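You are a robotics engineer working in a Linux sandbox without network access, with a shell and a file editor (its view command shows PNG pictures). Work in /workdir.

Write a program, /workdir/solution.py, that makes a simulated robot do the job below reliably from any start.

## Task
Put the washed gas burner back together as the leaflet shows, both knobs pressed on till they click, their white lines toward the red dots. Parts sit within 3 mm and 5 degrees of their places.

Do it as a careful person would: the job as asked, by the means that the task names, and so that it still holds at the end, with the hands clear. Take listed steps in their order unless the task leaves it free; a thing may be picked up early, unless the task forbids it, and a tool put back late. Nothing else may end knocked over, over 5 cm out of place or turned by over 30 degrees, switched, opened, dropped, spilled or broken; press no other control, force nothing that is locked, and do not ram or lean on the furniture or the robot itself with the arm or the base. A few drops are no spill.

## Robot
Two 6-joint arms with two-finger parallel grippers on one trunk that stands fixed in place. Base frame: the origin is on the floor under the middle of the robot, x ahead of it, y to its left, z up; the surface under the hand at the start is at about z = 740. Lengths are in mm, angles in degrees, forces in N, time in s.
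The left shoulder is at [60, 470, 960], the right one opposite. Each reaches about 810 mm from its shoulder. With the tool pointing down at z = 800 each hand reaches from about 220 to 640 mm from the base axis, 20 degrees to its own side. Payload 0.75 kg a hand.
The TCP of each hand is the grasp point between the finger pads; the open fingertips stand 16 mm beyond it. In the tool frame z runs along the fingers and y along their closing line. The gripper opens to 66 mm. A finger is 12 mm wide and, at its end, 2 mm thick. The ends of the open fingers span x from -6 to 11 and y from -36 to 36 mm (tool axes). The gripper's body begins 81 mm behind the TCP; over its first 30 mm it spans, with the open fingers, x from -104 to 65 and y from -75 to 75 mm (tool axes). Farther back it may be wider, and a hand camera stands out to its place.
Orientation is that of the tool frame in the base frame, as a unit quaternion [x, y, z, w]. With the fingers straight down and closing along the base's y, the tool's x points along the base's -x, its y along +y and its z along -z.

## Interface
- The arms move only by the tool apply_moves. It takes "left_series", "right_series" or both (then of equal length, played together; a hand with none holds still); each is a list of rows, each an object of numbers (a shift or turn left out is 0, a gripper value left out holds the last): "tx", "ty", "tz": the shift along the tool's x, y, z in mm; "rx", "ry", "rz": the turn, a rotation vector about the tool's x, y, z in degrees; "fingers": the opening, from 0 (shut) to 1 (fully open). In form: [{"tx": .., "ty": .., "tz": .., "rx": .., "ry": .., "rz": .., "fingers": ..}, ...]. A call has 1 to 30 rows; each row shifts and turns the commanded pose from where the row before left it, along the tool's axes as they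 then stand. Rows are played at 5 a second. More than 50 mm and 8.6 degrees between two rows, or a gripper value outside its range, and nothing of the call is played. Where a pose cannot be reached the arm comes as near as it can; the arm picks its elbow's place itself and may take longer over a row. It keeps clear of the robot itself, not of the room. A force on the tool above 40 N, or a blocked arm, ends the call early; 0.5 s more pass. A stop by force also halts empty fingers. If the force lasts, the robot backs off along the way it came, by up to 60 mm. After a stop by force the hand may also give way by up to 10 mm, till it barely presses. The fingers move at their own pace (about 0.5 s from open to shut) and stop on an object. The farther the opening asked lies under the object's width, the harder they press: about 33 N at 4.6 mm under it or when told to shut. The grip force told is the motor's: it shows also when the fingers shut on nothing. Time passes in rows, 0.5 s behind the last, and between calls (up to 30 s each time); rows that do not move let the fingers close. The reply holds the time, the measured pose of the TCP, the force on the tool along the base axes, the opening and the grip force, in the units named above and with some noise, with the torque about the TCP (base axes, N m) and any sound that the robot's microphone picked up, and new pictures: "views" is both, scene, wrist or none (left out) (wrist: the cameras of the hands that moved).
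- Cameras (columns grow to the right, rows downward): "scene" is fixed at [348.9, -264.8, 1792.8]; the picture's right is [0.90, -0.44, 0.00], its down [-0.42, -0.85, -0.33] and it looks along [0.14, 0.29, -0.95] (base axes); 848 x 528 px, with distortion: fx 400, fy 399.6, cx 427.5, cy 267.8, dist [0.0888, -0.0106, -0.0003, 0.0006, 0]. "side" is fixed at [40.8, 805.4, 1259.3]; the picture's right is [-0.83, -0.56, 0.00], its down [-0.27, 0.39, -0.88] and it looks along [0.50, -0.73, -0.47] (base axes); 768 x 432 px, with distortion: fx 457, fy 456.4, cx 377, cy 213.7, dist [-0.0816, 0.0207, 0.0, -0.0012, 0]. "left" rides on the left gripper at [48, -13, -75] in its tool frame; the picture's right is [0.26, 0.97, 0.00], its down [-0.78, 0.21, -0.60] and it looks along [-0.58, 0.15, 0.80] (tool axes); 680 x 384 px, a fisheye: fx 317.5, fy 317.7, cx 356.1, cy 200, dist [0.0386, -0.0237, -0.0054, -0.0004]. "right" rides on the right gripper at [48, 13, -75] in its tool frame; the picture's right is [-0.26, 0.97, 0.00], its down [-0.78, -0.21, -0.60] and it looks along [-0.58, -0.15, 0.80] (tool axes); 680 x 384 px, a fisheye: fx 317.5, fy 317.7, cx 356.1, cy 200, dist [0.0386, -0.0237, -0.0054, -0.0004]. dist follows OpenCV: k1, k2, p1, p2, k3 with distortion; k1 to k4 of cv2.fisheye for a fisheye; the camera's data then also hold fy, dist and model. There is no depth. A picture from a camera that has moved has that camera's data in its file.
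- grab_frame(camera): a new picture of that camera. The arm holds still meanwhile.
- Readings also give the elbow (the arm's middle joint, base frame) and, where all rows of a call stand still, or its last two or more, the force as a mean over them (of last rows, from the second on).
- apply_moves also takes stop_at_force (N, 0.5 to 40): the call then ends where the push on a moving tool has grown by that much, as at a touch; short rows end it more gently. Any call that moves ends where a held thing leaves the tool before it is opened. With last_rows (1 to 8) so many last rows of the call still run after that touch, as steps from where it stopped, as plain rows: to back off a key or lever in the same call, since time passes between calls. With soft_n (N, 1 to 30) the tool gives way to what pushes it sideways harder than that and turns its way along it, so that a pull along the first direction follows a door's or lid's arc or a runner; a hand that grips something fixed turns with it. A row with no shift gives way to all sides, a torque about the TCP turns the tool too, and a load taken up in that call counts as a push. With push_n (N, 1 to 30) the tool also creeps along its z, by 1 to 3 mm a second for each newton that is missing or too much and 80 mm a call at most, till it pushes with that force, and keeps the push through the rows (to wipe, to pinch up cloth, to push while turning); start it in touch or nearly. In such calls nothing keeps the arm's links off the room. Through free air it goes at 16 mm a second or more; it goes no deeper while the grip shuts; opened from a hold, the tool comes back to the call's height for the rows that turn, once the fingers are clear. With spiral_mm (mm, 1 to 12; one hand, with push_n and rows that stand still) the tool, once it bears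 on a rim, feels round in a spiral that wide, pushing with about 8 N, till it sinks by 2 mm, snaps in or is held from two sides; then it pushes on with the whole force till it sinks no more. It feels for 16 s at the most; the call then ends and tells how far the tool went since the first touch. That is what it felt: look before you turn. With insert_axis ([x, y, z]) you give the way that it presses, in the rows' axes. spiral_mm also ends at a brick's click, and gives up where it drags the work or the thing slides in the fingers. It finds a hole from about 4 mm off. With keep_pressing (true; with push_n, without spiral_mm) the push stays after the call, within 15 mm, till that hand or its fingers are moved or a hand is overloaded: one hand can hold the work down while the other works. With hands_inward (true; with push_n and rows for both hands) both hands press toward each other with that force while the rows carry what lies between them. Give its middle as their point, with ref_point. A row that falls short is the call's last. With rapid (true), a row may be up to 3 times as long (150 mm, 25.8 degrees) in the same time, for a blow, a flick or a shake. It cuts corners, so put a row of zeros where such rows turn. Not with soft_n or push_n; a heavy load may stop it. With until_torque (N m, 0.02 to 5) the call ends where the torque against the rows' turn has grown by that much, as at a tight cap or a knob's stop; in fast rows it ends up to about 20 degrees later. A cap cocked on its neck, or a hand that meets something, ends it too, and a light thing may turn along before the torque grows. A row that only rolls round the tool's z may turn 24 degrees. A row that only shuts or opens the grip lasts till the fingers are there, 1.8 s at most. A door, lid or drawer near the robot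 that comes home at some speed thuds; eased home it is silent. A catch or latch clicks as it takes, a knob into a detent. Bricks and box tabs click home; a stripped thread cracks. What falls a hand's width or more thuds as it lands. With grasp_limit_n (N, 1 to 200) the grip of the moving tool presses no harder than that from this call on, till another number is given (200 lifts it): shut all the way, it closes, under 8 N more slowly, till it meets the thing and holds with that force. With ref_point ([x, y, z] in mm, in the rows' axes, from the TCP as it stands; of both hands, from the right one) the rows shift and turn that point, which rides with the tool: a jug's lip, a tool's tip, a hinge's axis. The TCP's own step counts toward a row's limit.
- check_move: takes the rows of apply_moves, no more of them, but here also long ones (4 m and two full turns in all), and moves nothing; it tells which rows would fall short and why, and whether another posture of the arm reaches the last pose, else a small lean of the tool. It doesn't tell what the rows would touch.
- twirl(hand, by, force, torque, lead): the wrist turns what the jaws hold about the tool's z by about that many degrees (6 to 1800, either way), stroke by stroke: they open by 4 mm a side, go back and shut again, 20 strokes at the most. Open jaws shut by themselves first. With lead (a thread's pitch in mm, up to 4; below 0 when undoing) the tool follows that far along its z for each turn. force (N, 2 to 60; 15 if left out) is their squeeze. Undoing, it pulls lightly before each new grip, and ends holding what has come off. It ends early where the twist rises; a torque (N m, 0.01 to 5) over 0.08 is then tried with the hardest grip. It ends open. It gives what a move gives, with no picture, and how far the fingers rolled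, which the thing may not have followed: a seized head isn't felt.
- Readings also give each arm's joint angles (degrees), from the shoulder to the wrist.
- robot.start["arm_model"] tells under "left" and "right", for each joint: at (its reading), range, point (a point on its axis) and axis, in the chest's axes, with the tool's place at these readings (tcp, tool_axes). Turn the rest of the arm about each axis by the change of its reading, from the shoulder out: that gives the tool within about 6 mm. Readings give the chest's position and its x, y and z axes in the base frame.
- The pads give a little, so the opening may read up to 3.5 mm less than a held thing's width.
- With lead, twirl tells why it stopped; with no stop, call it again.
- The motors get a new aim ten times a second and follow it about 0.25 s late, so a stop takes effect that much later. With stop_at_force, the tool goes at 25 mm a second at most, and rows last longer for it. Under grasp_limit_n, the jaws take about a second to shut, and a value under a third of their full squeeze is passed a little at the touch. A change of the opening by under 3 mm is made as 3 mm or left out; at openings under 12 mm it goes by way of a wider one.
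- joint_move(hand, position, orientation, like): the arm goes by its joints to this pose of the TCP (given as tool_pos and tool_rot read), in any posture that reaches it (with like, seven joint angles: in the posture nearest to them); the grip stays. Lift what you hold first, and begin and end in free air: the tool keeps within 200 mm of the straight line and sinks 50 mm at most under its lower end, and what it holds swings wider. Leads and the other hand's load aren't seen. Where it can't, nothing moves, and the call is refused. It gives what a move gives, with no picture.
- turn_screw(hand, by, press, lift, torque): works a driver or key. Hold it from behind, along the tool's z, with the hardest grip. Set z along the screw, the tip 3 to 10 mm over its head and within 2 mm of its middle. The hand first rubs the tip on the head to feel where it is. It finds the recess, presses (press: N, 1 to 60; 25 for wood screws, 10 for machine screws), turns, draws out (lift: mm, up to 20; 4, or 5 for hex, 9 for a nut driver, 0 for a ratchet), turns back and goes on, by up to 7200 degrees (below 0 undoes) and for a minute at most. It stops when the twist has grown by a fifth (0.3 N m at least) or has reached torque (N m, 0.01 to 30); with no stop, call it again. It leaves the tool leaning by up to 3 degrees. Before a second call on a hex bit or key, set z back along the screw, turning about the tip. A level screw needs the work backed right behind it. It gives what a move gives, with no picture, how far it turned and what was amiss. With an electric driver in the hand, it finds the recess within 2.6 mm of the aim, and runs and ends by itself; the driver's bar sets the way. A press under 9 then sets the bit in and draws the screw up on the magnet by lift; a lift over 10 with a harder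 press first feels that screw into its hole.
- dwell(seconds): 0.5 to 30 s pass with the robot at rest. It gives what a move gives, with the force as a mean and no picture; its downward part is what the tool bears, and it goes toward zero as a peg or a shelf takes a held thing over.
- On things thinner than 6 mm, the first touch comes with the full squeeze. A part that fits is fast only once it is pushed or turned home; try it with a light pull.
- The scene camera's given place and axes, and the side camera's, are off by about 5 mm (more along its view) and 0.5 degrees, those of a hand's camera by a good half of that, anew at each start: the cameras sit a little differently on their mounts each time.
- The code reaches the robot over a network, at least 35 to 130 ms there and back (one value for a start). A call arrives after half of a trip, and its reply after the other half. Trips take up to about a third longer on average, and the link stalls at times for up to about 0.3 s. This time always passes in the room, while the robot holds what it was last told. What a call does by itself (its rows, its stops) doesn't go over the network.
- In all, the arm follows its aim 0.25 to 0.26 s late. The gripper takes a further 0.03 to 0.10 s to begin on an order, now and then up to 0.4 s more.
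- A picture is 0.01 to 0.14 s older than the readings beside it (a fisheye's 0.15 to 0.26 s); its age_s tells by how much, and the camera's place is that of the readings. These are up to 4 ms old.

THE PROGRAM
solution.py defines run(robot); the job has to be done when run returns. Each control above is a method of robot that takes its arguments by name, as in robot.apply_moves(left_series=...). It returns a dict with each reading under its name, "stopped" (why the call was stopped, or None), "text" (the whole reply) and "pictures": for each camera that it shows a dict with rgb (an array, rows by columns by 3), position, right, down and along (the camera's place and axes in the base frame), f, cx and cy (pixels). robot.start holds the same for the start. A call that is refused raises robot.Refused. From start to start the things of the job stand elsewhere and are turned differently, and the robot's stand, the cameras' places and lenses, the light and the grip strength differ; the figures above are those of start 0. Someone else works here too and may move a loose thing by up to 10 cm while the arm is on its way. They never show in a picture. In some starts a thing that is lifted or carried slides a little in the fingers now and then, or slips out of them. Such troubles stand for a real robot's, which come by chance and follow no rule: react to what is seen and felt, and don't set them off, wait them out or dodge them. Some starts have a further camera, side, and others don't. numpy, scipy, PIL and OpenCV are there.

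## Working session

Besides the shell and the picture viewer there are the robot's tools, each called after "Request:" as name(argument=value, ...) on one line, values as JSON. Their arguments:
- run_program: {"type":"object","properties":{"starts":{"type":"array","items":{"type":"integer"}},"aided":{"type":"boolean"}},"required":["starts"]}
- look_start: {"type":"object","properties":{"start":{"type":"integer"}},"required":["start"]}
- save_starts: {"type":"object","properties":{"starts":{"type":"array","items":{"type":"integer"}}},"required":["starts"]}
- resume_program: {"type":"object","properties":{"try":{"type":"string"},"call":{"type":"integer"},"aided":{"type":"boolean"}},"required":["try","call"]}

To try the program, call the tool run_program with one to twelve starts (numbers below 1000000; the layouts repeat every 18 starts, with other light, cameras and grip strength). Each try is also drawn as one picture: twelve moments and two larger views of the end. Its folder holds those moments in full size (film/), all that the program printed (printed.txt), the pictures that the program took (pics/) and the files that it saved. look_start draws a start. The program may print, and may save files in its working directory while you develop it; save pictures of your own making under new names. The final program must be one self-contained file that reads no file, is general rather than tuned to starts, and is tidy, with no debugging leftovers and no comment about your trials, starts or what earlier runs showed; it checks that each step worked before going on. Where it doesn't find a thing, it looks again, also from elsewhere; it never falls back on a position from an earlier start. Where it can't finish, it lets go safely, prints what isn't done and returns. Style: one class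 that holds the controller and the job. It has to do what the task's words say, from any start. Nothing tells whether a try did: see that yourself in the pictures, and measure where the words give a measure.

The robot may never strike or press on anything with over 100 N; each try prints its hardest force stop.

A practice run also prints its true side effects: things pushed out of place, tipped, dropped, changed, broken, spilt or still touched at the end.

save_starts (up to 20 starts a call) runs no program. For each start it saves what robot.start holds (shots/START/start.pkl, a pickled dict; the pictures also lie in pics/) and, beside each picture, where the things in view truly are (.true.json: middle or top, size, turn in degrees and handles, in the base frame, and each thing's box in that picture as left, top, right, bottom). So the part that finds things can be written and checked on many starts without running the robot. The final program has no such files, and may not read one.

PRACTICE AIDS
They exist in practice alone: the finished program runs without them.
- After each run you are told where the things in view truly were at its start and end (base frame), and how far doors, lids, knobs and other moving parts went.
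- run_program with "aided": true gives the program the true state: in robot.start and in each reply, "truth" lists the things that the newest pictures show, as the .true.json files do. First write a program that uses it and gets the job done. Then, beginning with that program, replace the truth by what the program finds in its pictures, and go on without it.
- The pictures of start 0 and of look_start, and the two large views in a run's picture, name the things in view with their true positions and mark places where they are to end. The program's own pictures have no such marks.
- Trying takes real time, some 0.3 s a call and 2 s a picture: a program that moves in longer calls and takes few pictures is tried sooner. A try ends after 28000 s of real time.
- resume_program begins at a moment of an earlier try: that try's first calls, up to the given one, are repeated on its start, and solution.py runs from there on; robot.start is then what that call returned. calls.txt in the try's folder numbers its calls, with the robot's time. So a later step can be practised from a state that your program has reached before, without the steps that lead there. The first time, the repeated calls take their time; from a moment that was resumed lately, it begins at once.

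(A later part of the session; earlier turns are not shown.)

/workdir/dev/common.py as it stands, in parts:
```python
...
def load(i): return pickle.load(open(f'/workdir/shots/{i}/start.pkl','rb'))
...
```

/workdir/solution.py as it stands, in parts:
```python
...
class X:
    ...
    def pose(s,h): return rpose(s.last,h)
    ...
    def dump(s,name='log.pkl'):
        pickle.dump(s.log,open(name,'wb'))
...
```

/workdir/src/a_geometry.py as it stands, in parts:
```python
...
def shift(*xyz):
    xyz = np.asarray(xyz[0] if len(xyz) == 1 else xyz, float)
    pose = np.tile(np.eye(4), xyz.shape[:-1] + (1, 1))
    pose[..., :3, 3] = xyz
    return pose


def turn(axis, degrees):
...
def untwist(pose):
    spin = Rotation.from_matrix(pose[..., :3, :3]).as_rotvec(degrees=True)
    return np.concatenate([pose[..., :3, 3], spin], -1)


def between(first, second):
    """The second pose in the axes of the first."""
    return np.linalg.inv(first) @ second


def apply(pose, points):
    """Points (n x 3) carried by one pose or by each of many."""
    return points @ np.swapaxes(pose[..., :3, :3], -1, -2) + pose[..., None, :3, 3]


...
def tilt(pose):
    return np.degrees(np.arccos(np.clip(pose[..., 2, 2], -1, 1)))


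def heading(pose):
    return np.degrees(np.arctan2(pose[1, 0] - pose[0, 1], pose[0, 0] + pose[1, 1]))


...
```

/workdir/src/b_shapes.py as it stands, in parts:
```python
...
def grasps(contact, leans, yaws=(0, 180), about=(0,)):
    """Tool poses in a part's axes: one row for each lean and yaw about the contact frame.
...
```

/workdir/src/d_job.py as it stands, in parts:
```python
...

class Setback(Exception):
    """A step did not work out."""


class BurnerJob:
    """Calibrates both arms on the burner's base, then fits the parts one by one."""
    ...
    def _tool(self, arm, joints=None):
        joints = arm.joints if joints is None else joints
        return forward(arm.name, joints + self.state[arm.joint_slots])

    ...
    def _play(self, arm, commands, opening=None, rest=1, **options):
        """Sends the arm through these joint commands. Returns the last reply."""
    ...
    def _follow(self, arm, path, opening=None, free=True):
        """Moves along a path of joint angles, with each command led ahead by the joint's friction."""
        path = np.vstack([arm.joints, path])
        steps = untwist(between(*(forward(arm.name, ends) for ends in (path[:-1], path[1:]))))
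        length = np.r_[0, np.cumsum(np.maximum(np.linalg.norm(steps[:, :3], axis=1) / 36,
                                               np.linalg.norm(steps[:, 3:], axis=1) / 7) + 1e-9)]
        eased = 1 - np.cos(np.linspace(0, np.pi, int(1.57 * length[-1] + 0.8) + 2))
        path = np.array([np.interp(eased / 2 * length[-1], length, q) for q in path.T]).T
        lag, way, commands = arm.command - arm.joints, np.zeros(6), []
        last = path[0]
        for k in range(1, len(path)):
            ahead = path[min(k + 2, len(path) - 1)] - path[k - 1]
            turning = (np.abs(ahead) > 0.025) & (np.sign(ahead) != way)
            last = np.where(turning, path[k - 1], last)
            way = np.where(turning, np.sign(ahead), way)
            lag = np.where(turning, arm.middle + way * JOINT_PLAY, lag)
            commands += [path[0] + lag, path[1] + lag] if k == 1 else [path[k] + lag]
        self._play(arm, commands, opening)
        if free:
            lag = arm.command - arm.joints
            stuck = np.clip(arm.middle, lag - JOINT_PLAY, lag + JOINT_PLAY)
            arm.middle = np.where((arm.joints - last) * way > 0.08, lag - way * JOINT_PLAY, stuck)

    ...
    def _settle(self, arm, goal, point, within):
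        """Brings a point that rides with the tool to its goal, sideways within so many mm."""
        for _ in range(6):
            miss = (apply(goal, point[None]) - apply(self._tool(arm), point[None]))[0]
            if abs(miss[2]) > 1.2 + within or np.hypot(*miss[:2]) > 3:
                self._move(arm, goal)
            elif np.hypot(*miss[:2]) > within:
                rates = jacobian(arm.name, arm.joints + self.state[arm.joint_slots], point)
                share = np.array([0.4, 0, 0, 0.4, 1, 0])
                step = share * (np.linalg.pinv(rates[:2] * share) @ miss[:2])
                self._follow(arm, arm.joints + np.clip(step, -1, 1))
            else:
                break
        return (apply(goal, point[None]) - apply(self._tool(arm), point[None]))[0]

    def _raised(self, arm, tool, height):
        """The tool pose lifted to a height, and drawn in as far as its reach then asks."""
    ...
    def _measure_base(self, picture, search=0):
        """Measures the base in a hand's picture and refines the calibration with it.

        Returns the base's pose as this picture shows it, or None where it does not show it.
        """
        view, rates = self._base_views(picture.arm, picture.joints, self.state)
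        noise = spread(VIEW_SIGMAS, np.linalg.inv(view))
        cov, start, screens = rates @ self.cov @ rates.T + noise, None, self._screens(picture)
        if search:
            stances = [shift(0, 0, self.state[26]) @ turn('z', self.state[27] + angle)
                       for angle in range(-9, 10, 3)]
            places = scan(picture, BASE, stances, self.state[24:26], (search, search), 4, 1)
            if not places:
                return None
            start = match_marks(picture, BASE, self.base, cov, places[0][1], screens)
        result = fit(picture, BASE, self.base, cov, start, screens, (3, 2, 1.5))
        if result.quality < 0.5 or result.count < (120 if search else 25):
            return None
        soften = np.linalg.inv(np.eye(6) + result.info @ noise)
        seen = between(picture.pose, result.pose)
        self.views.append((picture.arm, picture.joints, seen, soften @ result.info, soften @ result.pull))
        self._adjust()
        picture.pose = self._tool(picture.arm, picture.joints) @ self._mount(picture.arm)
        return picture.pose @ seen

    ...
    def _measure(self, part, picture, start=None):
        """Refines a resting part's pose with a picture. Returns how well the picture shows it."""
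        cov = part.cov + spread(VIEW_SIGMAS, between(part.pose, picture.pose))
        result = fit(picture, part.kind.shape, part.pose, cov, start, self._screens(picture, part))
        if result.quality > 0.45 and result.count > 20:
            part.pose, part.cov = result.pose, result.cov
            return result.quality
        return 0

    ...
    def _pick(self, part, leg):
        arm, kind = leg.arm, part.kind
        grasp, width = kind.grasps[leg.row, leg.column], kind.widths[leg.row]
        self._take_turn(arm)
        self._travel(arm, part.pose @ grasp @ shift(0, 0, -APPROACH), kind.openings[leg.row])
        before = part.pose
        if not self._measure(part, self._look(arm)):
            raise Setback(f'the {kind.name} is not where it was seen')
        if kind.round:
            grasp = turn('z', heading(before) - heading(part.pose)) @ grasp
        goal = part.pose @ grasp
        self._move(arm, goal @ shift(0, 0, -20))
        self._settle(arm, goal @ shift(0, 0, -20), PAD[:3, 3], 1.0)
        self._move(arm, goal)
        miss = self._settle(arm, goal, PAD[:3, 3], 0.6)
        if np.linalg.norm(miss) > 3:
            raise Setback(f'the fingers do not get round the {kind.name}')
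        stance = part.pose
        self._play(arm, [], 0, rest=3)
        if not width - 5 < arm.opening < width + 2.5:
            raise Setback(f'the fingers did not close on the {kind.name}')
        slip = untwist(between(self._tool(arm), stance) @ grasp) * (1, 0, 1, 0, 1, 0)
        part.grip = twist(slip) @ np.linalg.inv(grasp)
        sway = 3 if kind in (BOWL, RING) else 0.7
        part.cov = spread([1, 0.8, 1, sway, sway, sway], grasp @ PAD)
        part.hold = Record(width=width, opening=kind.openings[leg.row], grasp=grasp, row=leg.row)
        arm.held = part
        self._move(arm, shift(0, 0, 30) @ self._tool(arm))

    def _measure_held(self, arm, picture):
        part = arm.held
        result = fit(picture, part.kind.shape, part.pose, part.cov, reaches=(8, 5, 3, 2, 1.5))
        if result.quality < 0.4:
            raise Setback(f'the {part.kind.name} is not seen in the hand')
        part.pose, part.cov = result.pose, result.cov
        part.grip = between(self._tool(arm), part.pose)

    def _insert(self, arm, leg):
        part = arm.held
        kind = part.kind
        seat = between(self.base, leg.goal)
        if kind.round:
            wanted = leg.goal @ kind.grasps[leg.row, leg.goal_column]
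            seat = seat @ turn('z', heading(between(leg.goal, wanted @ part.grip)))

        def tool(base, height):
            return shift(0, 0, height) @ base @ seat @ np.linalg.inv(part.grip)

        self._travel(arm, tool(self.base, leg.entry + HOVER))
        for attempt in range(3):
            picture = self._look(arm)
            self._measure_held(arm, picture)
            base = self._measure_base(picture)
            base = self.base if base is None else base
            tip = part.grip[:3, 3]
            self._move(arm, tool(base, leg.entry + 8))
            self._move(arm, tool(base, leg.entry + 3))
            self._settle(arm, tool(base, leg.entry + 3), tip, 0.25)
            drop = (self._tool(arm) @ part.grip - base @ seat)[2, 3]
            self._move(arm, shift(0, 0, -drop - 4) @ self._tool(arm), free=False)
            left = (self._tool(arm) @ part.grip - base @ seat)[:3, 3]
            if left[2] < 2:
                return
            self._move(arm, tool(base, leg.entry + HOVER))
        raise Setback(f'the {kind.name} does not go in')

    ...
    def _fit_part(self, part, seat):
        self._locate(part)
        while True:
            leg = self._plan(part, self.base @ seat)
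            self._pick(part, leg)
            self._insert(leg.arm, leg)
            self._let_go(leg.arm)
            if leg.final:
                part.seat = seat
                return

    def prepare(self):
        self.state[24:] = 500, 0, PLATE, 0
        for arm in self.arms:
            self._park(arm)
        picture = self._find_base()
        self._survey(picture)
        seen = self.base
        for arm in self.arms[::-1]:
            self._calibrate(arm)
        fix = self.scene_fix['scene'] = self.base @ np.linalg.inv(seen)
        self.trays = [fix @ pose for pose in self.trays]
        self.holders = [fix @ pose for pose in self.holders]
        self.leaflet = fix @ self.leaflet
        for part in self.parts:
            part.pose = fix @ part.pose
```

```bash
cd /workdir; echo ------; cat dev/lib.py; echo ------; cat dev/common.py; echo -----; cat dev/t_plan.py; echo ----; cat dev/xlib.py; ls runs runs/*|head -60
```

```text
------
import sys,pickle,glob,time,json,os
import numpy as np,cv2
from PIL import Image
np.set_printoptions(precision=2,suppress=True,linewidth=190)
exec(''.join(open(f).read() for f in sorted(glob.glob('/workdir/src/[a-d]_*.py'))))
from common import load,truth,save,tile,runlog,pics
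def reading(L,i):
    while 'left_tool_pos' not in L[i][2]: i-=1
    return L[i][2]
def toolpose(r,h):
    T=shift(r[h+'_tool_pos']); T[:3,:3]=Rotation.from_quat(r[h+'_tool_rot']).as_matrix(); return T
def show(pic,fits=(),z=1,gamma=0.7,mask=True):
    im=(255*np.clip(pic.rgb/255.,0,1)**gamma).astype(np.uint8)
    if mask: im[cv2.Canny(pic.free*255,50,100)>0]=(0,128,255)
    im=cv2.resize(im,None,fx=z,fy=z,interpolation=cv2.INTER_CUBIC)
    for f in fits:
        if f.count:
            for u,g in zip(f.uv,f.good):
                x,y=np.round((u+0.5)*z-0.5).astype(int); cv2.circle(im,(int(x),int(y)),0 if z<3 else 1,(0,255,0) if g else (255,0,255),-1)
    return im
def overlay(im,pic,shape,pose,z=1,col=(0,255,0)):
    S=outline(pic,shape,pose,2); uv=project(pic,apply(between(pic.pose,pose),S.points))
    for u in uv:
        x,y=np.round((u+0.5)*z-0.5).astype(int); cv2.circle(im,(int(x),int(y)),0,col,-1)
NAMES={'drip bowl':BOWL,'mixer tube':TUBE,'burner head':HEAD,'flame ring':RING,'burner crown':CROWN,'burner cap':CAP,'pan prong':PRONG,'gas knob':KNOB}
def true_things(TH):
    out=[];B=None
    for t in TH:
        n=t['name']
        if n=='boiling ring': B=shift(*t['centre'][:2],PLATE)@turn('z',t['yaw']+90)@shift(19,0,0)
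        elif n in NAMES:
            k=NAMES[n]; T=shift(*t['centre'][:2],t['foot_top_z'][0])@turn('z',t['yaw']+(90 if k is KNOB else 0))
            if k is PRONG: T=shift(*t['centre'][:2],744)@turn('z',t['yaw'])@shift(23,0,0)
            out.append((k,T))
    return B,out
------
import pickle, json, numpy as np, cv2
from PIL import Image
def load(i): return pickle.load(open(f'/workdir/shots/{i}/start.pkl','rb'))
def truth(i,cam='scene'): return json.load(open(f'/workdir/shots/{i}/pics/000_{cam}.true.json'))['things']
def save(name,img): Image.fromarray(np.ascontiguousarray(img).astype(np.uint8)).save(f'/workdir/v/{name}.png')
def tile(ims,cols):
    h=max(i.shape[0] for i in ims); w=max(i.shape[1] for i in ims)
    rows=(len(ims)+cols-1)//cols
    out=np.zeros((rows*h,cols*w,3),np.uint8)
    for k,i in enumerate(ims):
        if i.ndim==2: i=np.dstack([i]*3)
        out[k//cols*h:k//cols*h+i.shape[0],k%cols*w:k%cols*w+i.shape[1]]=i
    return out
def runlog(name):
    import glob
    d=sorted(glob.glob(f'/workdir/runs/{name}*'))[-1]
    return pickle.load(open(d+'/log.pkl','rb'))
def pics(L):
    out=[]
    for i,(n,k,r) in enumerate(L):
        for c,p in (r.get('pictures') or {}).items(): out.append((i,c,p))
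    return out
def camT(p):
    R=np.array([p['right'],p['down'],p['along']],float).T
    u,_,v=np.linalg.svd(R); T=np.eye(4); T[:3,:3]=u@v; T[:3,3]=p['position']; return T
def proj_c(p,X):
    X=np.asarray(X,float); d=p['dist']
    x,y,z=X[...,0],X[...,1],X[...,2]
    if p['model']=='fisheye':
        r=np.hypot(x,y)+1e-9; t=np.arctan2(r,z); t2=t*t
        s=t*(1+t2*(d[0]+t2*(d[1]+t2*(d[2]+t2*d[3]))))/r
        u,v=x*s,y*s
    else:
        x=x/z;y=y/z;r2=x*x+y*y; k=1+r2*(d[0]+r2*(d[1]+r2*d[4]))
        u=x*k+2*d[2]*x*y+d[3]*(r2+2*x*x); v=y*k+d[2]*(r2+2*y*y)+2*d[3]*x*y
    return np.stack([p['cx']+p['f']*u,p['cy']+p['fy']*v],-1)
def proj(p,X,T=None):
    if T is None: T=camT(p)
    return proj_c(p,(np.asarray(X,float)-T[:3,3])@T[:3,:3])
def rays_c(p,uv):
    uv=np.asarray(uv,float); d=p['dist']
    a=np.stack([(uv[...,0]-p['cx'])/p['f'],(uv[...,1]-p['cy'])/p['fy']],-1)
    rd=np.linalg.norm(a,axis=-1)+1e-9; t=rd.copy()
    for _ in range(20):
        t2=t*t; t=rd/(1+t2*(d[0]+t2*(d[1]+t2*(d[2]+t2*d[3]))))
    return np.concatenate([a*(np.sin(t)/rd)[...,None],np.cos(t)[...,None]],-1)
def rect(p,O,ex,ey,nx,ny,T=None):
    g=np.asarray(O,float)+np.arange(nx)[None,:,None]*np.asarray(ex,float)+np.arange(ny)[:,None,None]*np.asarray(ey,float)
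    uv=proj(p,g,T).astype(np.float32)
    return cv2.remap(p['rgb'],uv[...,0],uv[...,1],cv2.INTER_CUBIC)
-----
from lib import *
import sys
class R: pass
def world(i):
    r=R(); r.start=load(i); J=BurnerJob(r); B,TH=true_things(truth(i)); J.state[24:]=*B[:3,3],heading(B)
    s=r.start['pictures']['scene']; J._find_fixtures(develop(s,camera_pose(s)))
    tr=[t for t in truth(i) if 'tray' in t['name']]
    if len(tr)==2: J.trays=[shift(*t['centre'][:2],740)@turn('z',t['yaw']+90) for t in tr]
    J.parts=[Record(kind=k,pose=T,seat=None) for k,T in TH]; J.holders=[T for k,T in TH if k is PRONG]
    return J
STEPS=[(BOWL,np.eye(4)),*[(TUBE,n) for n in NOZZLES],(HEAD,shift(0,0,20.2)),(RING,shift(0,0,55.5)),(CROWN,shift(0,0,55.5)),(CAP,shift(0,0,73.6)),*[(PRONG,s) for s in SOCKETS],*[(KNOB,s) for s in SPINDLES]]
if __name__=='__main__':
  for i in map(int,sys.argv[1:]) if len(sys.argv)>1 else range(18):
    J=world(i); out=[]; t=time.time()
    for k,seat in STEPS:
        cands=[p for p in J.parts if p.kind is k and p.seat is None]
        part=min(cands,key=lambda p:p.pose[0,3]+0.05*p.pose[1,3]); txt=k.name.split()[-1][:4]+':'
        for n in range(5):
            try: leg=J._plan(part,J.base@seat)
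            except Setback as e: txt+='FAIL'; part.pose=J.base@seat; break
            g=k.grasps[leg.row,leg.column]
            txt+='%s%d%s'%(leg.arm.name[0].upper(),tilt(g@turn('x',180)),'e' if k is PRONG and k.widths[leg.row]>10 else '')+('(%.1f)'%leg.cost if n==0 else '')
            part.pose=leg.goal
            if leg.final: break
            u=between(J.base,leg.goal); txt+='>'+(('F' if u[0,3]>0 else 'N')+('L' if u[1,3]>0 else 'R')+('r' if u[:2,0]@u[:2,3]<0 else '')+'>' if k is PRONG else '')
        part.seat=seat; out.append(txt)
    print(i,'%.0fs'%(time.time()-t),' '.join(out),flush=True)
----
import pickle, time
import numpy as np
from scipy.spatial.transform import Rotation as Rot

def Rz(a):
    c,s=np.cos(np.radians(a)),np.sin(np.radians(a)); return np.array([[c,-s,0],[s,c,0],[0,0,1.]])
def Ry(a):
    c,s=np.cos(np.radians(a)),np.sin(np.radians(a)); return np.array([[c,0,s],[0,1.,0],[-s,0,c]])
def Rx(a):
    c,s=np.cos(np.radians(a)),np.sin(np.radians(a)); return np.array([[1.,0,0],[0,c,-s],[0,s,c]])
def down(yaw=0.0, lean=0.0, roll=0.0):
    return Rz(yaw)@Ry(-lean)@Rx(roll)@np.diag([-1.0,1.0,-1.0])
SH={'left':np.array([60,470,960.]),'right':np.array([60,-470,960.])}
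SG={'left':np.array([-1,1,1,-1,1,-1.]),'right':np.ones(6)}
def fk(h,q):
    A=Rz(q[0])@Ry(q[1]); e=SH[h]+A@[60,0,300.]
    B=A@Ry(q[2]); w=e+300*B[:,2]
    R=B@Rz(q[3])@Ry(q[4])@Rz(q[5])
    return w+200*R[:,2],R
def ik(h,p,R):
    w=p-200*R[:,2]-SH[h]; r=np.hypot(w[0],w[1]); d=np.linalg.norm(w); L=np.hypot(60,300); o=np.degrees(np.arctan2(60,300))
    if d>L+300-1e-6: return None
    q1=np.degrees(np.arctan2(w[1],w[0]))
    a=np.degrees(np.arccos((L*L+d*d-9e4)/(2*L*d))); b=180-np.degrees(np.arccos((L*L+9e4-d*d)/(2*L*300)))
    q2=np.degrees(np.arctan2(r,w[2]))-a-o; q3=b+o
    M=(Rz(q1)@Ry(q2+q3)).T@R
    q5=np.degrees(np.arccos(np.clip(M[2,2],-1,1))); q4=np.degrees(np.arctan2(M[1,2],M[0,2])); q6=np.degrees(np.arctan2(M[2,1],-M[2,0]))
    return np.array([q1,q2,q3,q4,q5,q6])
def okq(q):
    return q is not None and q[1]<68 and q[2]>22 and 12<q[4]<123 and abs(q[5])<170 and abs(q[3])<120
def qread(r,h):
    return np.array(r[h+'_joint angles'])[[0,1,3,4,5,6]]*SG[h]
def rpose(r,h):
    return np.array(r[h+'_tool_pos'],float),Rot.from_quat(r[h+'_tool_rot']).as_matrix()

class X:
    def __init__(s,robot):
        s.r=robot; s.last=robot.start; s.log=[('start',None,robot.start)]
        s.cmd={h:s.pose(h) for h in ('left','right')}
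    def pose(s,h): return rpose(s.last,h)
    def call(s,name,**kw):
        r=getattr(s.r,name)(**kw)
        s.log.append((name,kw,r))
        if 'left_tool_pos' in r: s.last=r
        ex=[l for l in r['text'].split('\n') if not l.split(':')[0].startswith(('left_','right_','chest','clock','truth','taken','left joints','right joints'))]
        if ex: print('   !!',ex)
        return r
    def rows(s,h,p,R,step=40,astep=8,n=None):
        p0,R0=s.cmd[h]
        rv=Rot.from_matrix(R0.T@R).as_rotvec()
        w0=p0-200*R0[:,2]; w1=p-200*R[:,2]
        ang=np.degrees(np.linalg.norm(rv))
        if n is None: n=max(1,int(np.ceil(max((np.linalg.norm(p-p0)+ang*ang/60)/step,ang/astep))))
        out=[];Rc=R0;pc=p0
        for k in range(1,n+1):
            Rn=R0@Rot.from_rotvec(rv*k/n).as_matrix(); pn=w0+(w1-w0)*k/n+200*Rn[:,2]
            d=Rc.T@(pn-pc); a=np.degrees(rv)/n
            out.append(dict(tx=d[0],ty=d[1],tz=d[2],rx=a[0],ry=a[1],rz=a[2]))
            Rc,pc=Rn,pn
        return [{k:float(v) for k,v in r.items()} for r in out]
    def go(s,h,p,R=None,fingers=None,hold=0,step=40,n=None,**kw):
        p=np.array(p,float)
        if R is None: R=s.cmd[h][1]
        q=ik(h,p,R)
        if not okq(q): print('SKIP',h,p,q); return None
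        rows=s.rows(h,p,R,step=step,n=n)+[{} for _ in range(hold)]
        if fingers is not None: rows[0]['fingers']=fingers
        while rows:
            r=s.call('apply_moves',**{h+'_series':rows[:30]},**kw); rows=rows[30:]
        s.cmd[h]=(p,R); r['cmd']=(h,p,R)
        pm,Rm=s.pose(h)
        print('t %.1f'%r['clock'],h,'cmd',p.round(0),'err',(pm-p).round(1),'dq',(qread(r,h)-q).round(1),'F',r[h+'_contact_force'],'op',r[h+'_opening'],r['stopped'] or '')
        return r
    def snap(s,c):
        r=s.call('grab_frame',camera=c); return r['pictures'][c]
    def dump(s,name='log.pkl'):
        pickle.dump(s.log,open(name,'wb'))
runs:
002_start0
003_start13
003_start3
004_start7

runs/002_start0:
calls.txt
film
film.png
log.pkl
pics
printed.txt
solution.py

runs/003_start13:
calls.txt
film
film.png
log.pkl
pics
printed.txt
solution.py

runs/003_start3:
calls.txt
film
film.png
log.pkl
pics
printed.txt
solution.py

runs/004_start7:
calls.txt
film
film.png
log.pkl
pics
printed.txt
solution.py
```

View /workdir/start0/pics/000_scene.png

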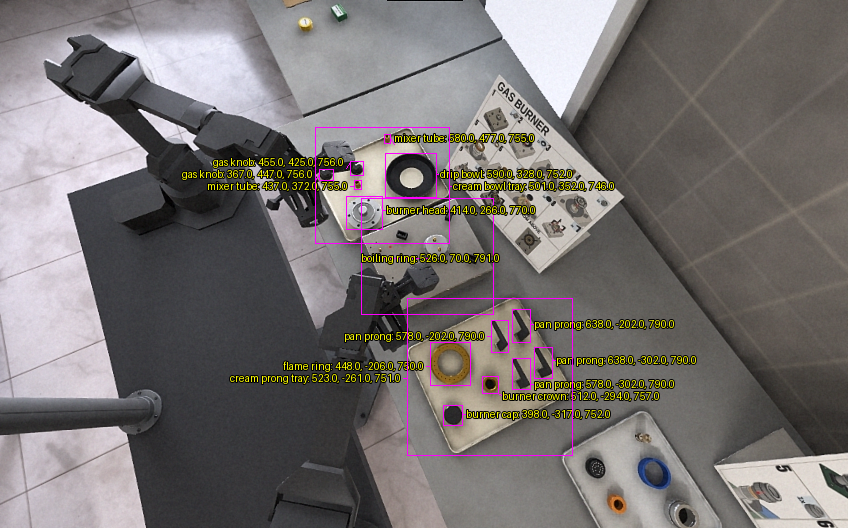

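```bash
cd /workdir
cat > dev/build.py <<'E'
import sys,glob,re
mode=sys.argv[1] if len(sys.argv)>1 else 'dev'
parts=[open(f).read().strip('\n') for f in sorted(glob.glob('/workdir/src/[a-e]_*.py'))]
s='\n\n\n'.join(parts)+'\n'
if mode=='final':
    s=''.join(l for l in s.splitlines(True) if not l.rstrip().endswith('#D'))
else:
    s+='\n\n'+open('/workdir/dev/tail.py').read()
    for a in sys.argv[2:]:
        s+='\n'+(open(a).read() if a.endswith('.py') else a)+'\n'
open('/workdir/solution.py','w').write(s)
compile(s,'solution.py','exec'); print(mode,len(s.splitlines()),'lines')
E
cat > dev/tail.py <<'E'
import pickle, time, traceback, os
np.set_printoptions(precision=2, suppress=True, linewidth=200)
NOTES = []
class Proxy:
    def __init__(s, robot):
        s._r = robot; s.start = robot.start; s.Refused = robot.Refused; s.log = []; s.n = 0; s.clock = 0
        s._keep('start', None, robot.start)
    def _keep(s, name, kw, r):
        r = dict(r)
        r['pictures'] = {c: {k: (cv2.imencode('.png', v)[1] if k == 'rgb' else v) for k, v in p.items()} for c, p in (r.get('pictures') or {}).items()}
        s.log.append((name, kw, r)); s.clock = r.get('clock', s.clock)
    def __getattr__(s, name):
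        def call(**kw):
            s.n += 1
            try:
                r = getattr(s._r, name)(**kw)
            except s.Refused as e:
                s.log.append((name, kw, {'refused': str(e)})); say('REFUSED', name, e); raise
            s._keep(name, kw, r)
            ex = [l for l in r['text'].split('\n') if l and not l.split(':')[0].startswith(('left_', 'right_', 'chest', 'clock', 'truth', 'taken', 'left joints', 'right joints'))]
            if ex: say('   !!', ex)
            return r
        return call
PROXY = None
def say(*a):
    NOTES.append('%4d %5.0f ' % (PROXY.n, PROXY.clock) + ' '.join(('%.2f' % x if isinstance(x, float) else str(x)) for x in a))
def checkpoint(job, name):
    d = {k: v for k, v in vars(job).items() if k != 'robot'}
    CHECK[name] = (PROXY.n, freeze(d)); say('checkpoint', name)
CHECK = {}
KINDS = dict(BOWL=BOWL, TUBE=TUBE, HEAD=HEAD, RING=RING, CROWN=CROWN, CAP=CAP, PRONG=PRONG, KNOB=KNOB)
def freeze(d):
    import io
    class P(pickle.Pickler):
        def persistent_id(s, o):
            for n, k in KINDS.items():
                if o is k: return n
    f = io.BytesIO(); P(f).dump(d); return f.getvalue()
def thaw(b):
    import io
    class U(pickle.Unpickler):
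        def persistent_load(s, n): return KINDS[n]
    return U(io.BytesIO(b)).load()
plain_run = run
main = plain_run
def run(robot):
    global PROXY
    PROXY = Proxy(robot)
    try:
        main(PROXY)
    except Exception:
        say(traceback.format_exc()); print(traceback.format_exc()[-700:])
    finally:
        pickle.dump(PROXY.log, open('log.pkl', 'wb')); pickle.dump(CHECK, open('check.pkl', 'wb'))
        open('notes.txt', 'w').write('\n'.join(NOTES) + '\n')
E
cat > src/e_run.py <<'E'
def run(robot):
    BurnerJob(robot).run()
E
python - <<'E'
import re
p='/workdir/src/d_job.py'; s=open(p).read()
s=s.replace('''class Setback(Exception):''','''STEPS = [(BOWL, np.eye(4)), *((TUBE, at) for at in NOZZLES), (HEAD, shift(0, 0, 20.2)),
         (RING, shift(0, 0, 55.5)), (CROWN, shift(0, 0, 55.5)), (CAP, shift(0, 0, 73.6)),
         *((PRONG, at) for at in SOCKETS), *((KNOB, at) for at in SPINDLES)]


class Setback(Exception):''')
s+='''
    def run(self):
        self.prepare()
        checkpoint(self, 'prepared')  #D
        self.assemble()

    def assemble(self, first=0):
        for number, (kind, seat) in list(enumerate(STEPS))[first:]:
            loose = [part for part in self.parts if part.kind is kind and part.seat is None]
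            self._fit_part(min(loose, key=lambda part: part.pose[0, 3] + 0.05 * part.pose[1, 3]), seat)
            checkpoint(self, number)  #D
'''
s=s.replace('''        result = fit(picture, BASE, self.base, cov, start, screens, (3, 2, 1.5))
''','''        result = fit(picture, BASE, self.base, cov, start, screens, (3, 2, 1.5))
        say('base', picture.arm.name, result.quality, result.count, untwist(between(self.base, result.pose)))  #D
''')
s=s.replace('''        if result.quality > 0.45 and result.count > 20:''','''        say('measure', part.kind.name, result.quality, result.count, result.pose[:3, 3], heading(result.pose), (result.pose - part.pose)[:3, 3])  #D
        if result.quality > 0.45 and result.count > 20:''')
s=s.replace('''        if result.quality < 0.4:
''','''        say('held', result.quality, result.count, untwist(between(part.pose, result.pose)))  #D
        if result.quality < 0.4:
''')
s=s.replace('''        return (apply(goal, point[None]) - apply(self._tool(arm), point[None]))[0]

    def _raised''','''        say('settled', _, miss)  #D
        return (apply(goal, point[None]) - apply(self._tool(arm), point[None]))[0]

    def _raised''')
s=s.replace('''            if left[2] < 2:''','''            say('inserted', left)  #D
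            if left[2] < 2:''')
s=s.replace('''        if not width - 5 < arm.opening''','''        say('closed', arm.opening, width)  #D
        if not width - 5 < arm.opening''')
s=s.replace('''            self._pick(part, leg)
''','''            say('LEG', part.kind.name, leg.arm.name, leg.row, leg.column, leg.final, leg.cost, tilt(part.kind.grasps[leg.row, 0] @ turn('x', 180)))  #D
            self._pick(part, leg)
''')
s=s.replace('''        self._play(arm, commands, opening)
        if free:''','''        self._play(arm, commands, opening)
        say('   move', arm.name, len(commands), 'miss', (self._tool(arm) - self._tool(arm, path[-1]))[:3, 3], 'dq', arm.joints - path[-1], 'mid', arm.middle)  #D
        if free:''')
s=s.replace('''        fix = self.scene_fix['scene']''','''        say('state', self.state)  #D
        fix = self.scene_fix['scene']''')
open(p,'w').write(s)
E
sed -i 's/^exec(/say=lambda *a: None\nexec(/' dev/lib.py
python dev/build.py dev
```

```text
dev 1241 lines
```

Request:
run_program(starts=[0], aided=true)

```text
start 0: the program ran to its end; ended at 154 s after 47 calls; force stops 0; side effects: none; picture: runs/005_start0/film.png
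truly, at the start (base frame, mm): boiling ring middle [526.0, 70.0, 791.0], turned -91.0 degrees; drip bowl middle [590.0, 328.0, 752.0], turned 6.0 degrees; mixer tube middle [437.0, 372.0, 755.0], turned 122.0 degrees; mixer tube middle [580.0, 477.0, 755.0], turned -45.0 degrees; burner head middle [414.0, 266.0, 770.0], turned 167.0 degrees; flame ring middle [448.0, -206.0, 750.0], turned -90.0 degrees; burner crown middle [512.0, -294.0, 757.0], turned -177.0 degrees; burner cap middle [398.0, -317.0, 752.0], turned 37.0 degrees; pan prong middle [578.0, -202.0, 790.0], turned -90.0 degrees; pan prong middle [638.0, -202.0, 790.0], turned -90.0 degrees; pan prong middle [578.0, -302.0, 790.0], turned -90.0 degrees; pan prong middle [638.0, -302.0, 790.0], turned -90.0 degrees; gas knob middle [367.0, 447.0, 756.0], turned 42.0 degrees; gas knob middle [455.0, 425.0, 756.0], turned -88.0 degrees; cream prong tray middle [523.0, -261.0, 751.0], turned -90.0 degrees; cream bowl tray middle [501.0, 352.0, 746.0], turned -88.0 degrees
truly, at the end (base frame, mm): boiling ring middle [526.0, 70.0, 791.0], turned -91.0 degrees; drip bowl middle [590.0, 328.0, 752.0], turned 6.0 degrees; mixer tube middle [437.0, 372.0, 755.0], turned 122.0 degrees; mixer tube middle [580.0, 477.0, 755.0], turned -45.0 degrees; burner head middle [414.0, 266.0, 770.0], turned 167.0 degrees; flame ring middle [448.0, -206.0, 750.0], turned -90.0 degrees; burner crown middle [512.0, -294.0, 757.0], turned -177.0 degrees; burner cap middle [398.0, -317.0, 752.0], turned 37.0 degrees; pan prong middle [578.0, -202.0, 790.0], turned -90.0 degrees; pan prong middle [638.0, -202.0, 790.0], turned -90.0 degrees; pan prong middle [578.0, -302.0, 790.0], turned -90.0 degrees; pan prong middle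 [638.0, -302.0, 790.0], turned -90.0 degrees; gas knob middle [367.0, 447.0, 756.0], turned 42.0 degrees; gas knob middle [455.0, 425.0, 756.0], turned -88.0 degrees; cream bowl tray middle [501.0, 352.0, 746.0], turned -88.0 degrees; burner leaflet middle [831.0, 126.0, 873.0], turned -79.0 degrees
PROXY)
    ~~~~^^^^^^^
  File "solution.py", line 1184, in run
    BurnerJob(robot).run()
    ~~~~~~~~~~~~~~~~~~~~^^
  File "solution.py", line 1174, in run
    self.assemble()
    ~~~~~~~~~~~~~^^
  File "solution.py", line 1179, in assemble
    self._fit_part(min(loose, key=lambda part: part.pose[0, 3] + 0.05 * part.pose[1, 3]), seat)
    ~~~~~~~~~~~~~~^^^^^^^^^^^^^^^^^^^^^^^^^^^^^^^^^^^^^^^^^^^^^^^^^^^^^^^^^^^^^^^^^^^^^^^^^^^^^
  File "solution.py", line 1143, in _fit_part
    leg = self._plan(part, self.base @ seat)
  File "solution.py", line 1054, in _plan
    raise Setback(f'no grasp takes the {part.kind.name} to its place')
<run_path>.Setback: no grasp takes the drip bowl to its place
```

```bash
cd /workdir; cat runs/005_start0/notes.txt | cut -c1-220; cat runs/005_start0/calls.txt | cut -c1-200 | head -20
```

```text
   1     6    move left 27 miss [-2.08  0.3  -6.61] dq [ 1.    0.81  0.54 -0.99 -0.05  0.79] mid [0. 0. 0. 0. 0. 0.]
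   3    14    move right 29 miss [-1.75 -0.05 -6.37] dq [-1.03  0.65  0.65  1.14 -0.27 -1.29] mid [0. 0. 0. 0. 0. 0.]
   7    25    move right 37 miss [-7.27  4.52 -4.27] dq [ 1.21  0.48 -0.11 -1.03  0.24  1.38] mid [ 1.03 -0.65 -0.65 -1.06  0.27  1.29]
   8    25 base right 0.98 191 [  2.08 -15.32   3.06   3.5    1.98  -5.33]
  10    35    move right 40 miss [ 1.52 -3.14 -3.2 ] dq [-0.22 -0.22  0.88 -0.2  -0.2   0.12] mid [-0.18 -1.12 -0.54 -0.04  0.03 -0.09]
  11    35 base right 0.97 160 [-2.52  9.52  1.43  0.99  0.21  0.41]
  13    47    move right 47 miss [ 0.28  1.9  -1.73] dq [-0.    0.7  -1.02  0.27  0.3  -0.58] mid [ 0.03 -0.9  -1.43  0.16  0.23 -0.21]
  14    47 base right 0.90 197 [-0.78 -0.65 -2.4  -0.05  0.27  0.03]
  15    52    move right 22 miss [ 1.55 -3.04  2.07] dq [-0.22 -0.35  0.01 -0.72  0.16  0.15] mid [ 0.04 -1.6  -0.41 -0.11 -0.07  0.37]
  16    52 base right 0.77 137 [-4.94  3.27 -1.21 -0.52  0.37  0.55]
  17    56    move right 12 miss [-4.14  2.27 -0.48] dq [ 0.25 -0.7   1.49  0.59 -1.   -0.35] mid [ 0.26 -1.25 -0.41  0.61 -0.24  0.22]
  18    56 base right 0.96 213 [ 0.27  0.81  0.77  0.17  0.1  -0.05]
  19    62    move right 26 miss [-0.97 -0.14 -5.88] dq [ 0.01  0.88 -0.81  0.47  0.43  0.63] mid [ 0.01 -0.55 -1.9   0.03  0.77  0.57]
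  20    62 base right 0.89 176 [-0.14  0.51  0.14  0.14 -0.03  0.16]
  22    73    move right 50 miss [ 1.57 -1.94  4.27] dq [-0.12 -0.96  1.26 -0.44 -0.64  0.49] mid [-0.   -1.44 -1.09 -0.45  0.34 -0.07]
  23    73 base right 0.97 220 [-0.46  0.62  0.21  0.05  0.02  0.08]
  25    86    move right 57 miss [ 4.61 -3.58 10.37] dq [-0.1   0.04 -2.06 -0.01  0.93 -0.99] mid [ 0.12 -0.48 -2.35 -0.01  0.98 -0.56]
  28    94    move left 30 miss [-4.38 -5.15 -2.15] dq [-1.13  0.52 -0.47  0.91  0.26 -0.76] mid [-1.   -0.81 -0.54  0.91  0.05 -0.79]
  29    94 base left 0.97 178 [-13.61   9.84  -8.7   -0.3    3.64   0.82]
  30   102    move left 29 miss [ 0.5  -0.43 -1.36] dq [-0.02  0.35 -0.39  0.07  0.12 -0.17] mid [ 0.13 -1.33 -0.07 -0.   -0.21 -0.02]
  31   102 base left 0.96 195 [ 3.07  8.38  0.5   0.34 -0.17  0.15]
  33   115    move left 59 miss [0.79 2.96 1.61] dq [ 0.15 -0.41  0.28  0.51  0.12 -0.28] mid [ 0.15 -1.68  0.32 -0.07 -0.33  0.14]
  34   115 base left 0.95 211 [-0.38 -0.96 -0.55  0.14  0.21 -0.12]
  36   126    move left 46 miss [-0.97  0.94  0.91] dq [ 0.01 -0.61  0.86 -0.16 -0.73  0.16] mid [-0.   -1.27  0.03 -0.58 -0.45  0.42]
  37   126 base left 0.95 146 [ 1.52  0.62  0.64 -0.24 -0.11  0.04]
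  39   136    move left 37 miss [-1.77 -0.56 -4.12] dq [-0.02  0.56 -0.33 -0.46  0.31  0.22] mid [-0.01 -0.67 -0.83 -0.42  0.28  0.26]
  40   136 base left 0.91 197 [ 0.44  0.41 -0.06 -0.06  0.04 -0.  ]
  42   144    move left 32 miss [ 1.83 -1.47 -0.51] dq [-0.01  0.53 -0.84  0.03  0.19 -0.07] mid [ 0.02 -1.22 -0.5   0.04 -0.03  0.04]
  43   144 base left 0.94 195 [ 0.18  0.29 -0.08  0.03 -0.02  0.03]
  44   150    move left 26 miss [-0.77  2.28  1.4 ] dq [ 0.19 -0.5   0.52 -0.42 -0.07  0.63] mid [ 0.03 -1.75  0.34  0.01 -0.22  0.12]
  45   150 base left 0.98 204 [ 0.19 -0.38  0.24 -0.08 -0.03 -0.01]
  45   150 state [ -1.72  -0.12   0.4    2.61  -2.46  -1.05   2.2    2.35   0.14  -0.1    0.11   0.02   0.36   0.39  -0.19  -3.07   1.79  -3.81   1.77   1.27  -0.43  -0.3    0.05  -0.07 544.67  62.87 809.71  -2.06]
  45   150 checkpoint prepared
  46   154    move left 15 miss [-0.25 -0.44  0.31] dq [-0.08 -0.01 -0.09  0.04  0.22 -0.12] mid [-0.16 -1.25 -0.18  0.43 -0.15 -0.52]
  47   154 measure drip bowl 0.98 256 [594.75 320.17 741.8 ] -1.23 [ 1.79 -1.37 -2.41]
  47   154 Traceback (most recent call last):
  File "solution.py", line 1236, in run
    main(PROXY)
    ~~~~^^^^^^^
  File "solution.py", line 1184, in run
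    BurnerJob(robot).run()
    ~~~~~~~~~~~~~~~~~~~~^^
  File "solution.py", line 1174, in run
    self.assemble()
    ~~~~~~~~~~~~~^^
  File "solution.py", line 1179, in assemble
    self._fit_part(min(loose, key=lambda part: part.pose[0, 3] + 0.05 * part.pose[1, 3]), seat)
    ~~~~~~~~~~~~~~^^^^^^^^^^^^^^^^^^^^^^^^^^^^^^^^^^^^^^^^^^^^^^^^^^^^^^^^^^^^^^^^^^^^^^^^^^^^^
  File "solution.py", line 1143, in _fit_part
    leg = self._plan(part, self.base @ seat)
  File "solution.py", line 1054, in _plan
    raise Setback(f'no grasp takes the {part.kind.name} to its place')
<run_path>.Setback: no grasp takes the drip bowl to its place

1 6.2 s apply_moves
2 7.0 s joint_move
3 13.6 s apply_moves
4 14.4 s joint_move
5 14.5 s grab_frame
6 23.2 s apply_moves
7 25.3 s apply_moves
8 25.4 s grab_frame
9 32.4 s apply_moves
10 35.1 s apply_moves
11 35.2 s grab_frame
12 42.5 s apply_moves
13 46.7 s apply_moves
14 46.8 s grab_frame
15 52.2 s apply_moves
16 52.3 s grab_frame
17 55.8 s apply_moves
18 55.8 s grab_frame
19 61.9 s apply_moves
20 62.0 s grab_frame
```

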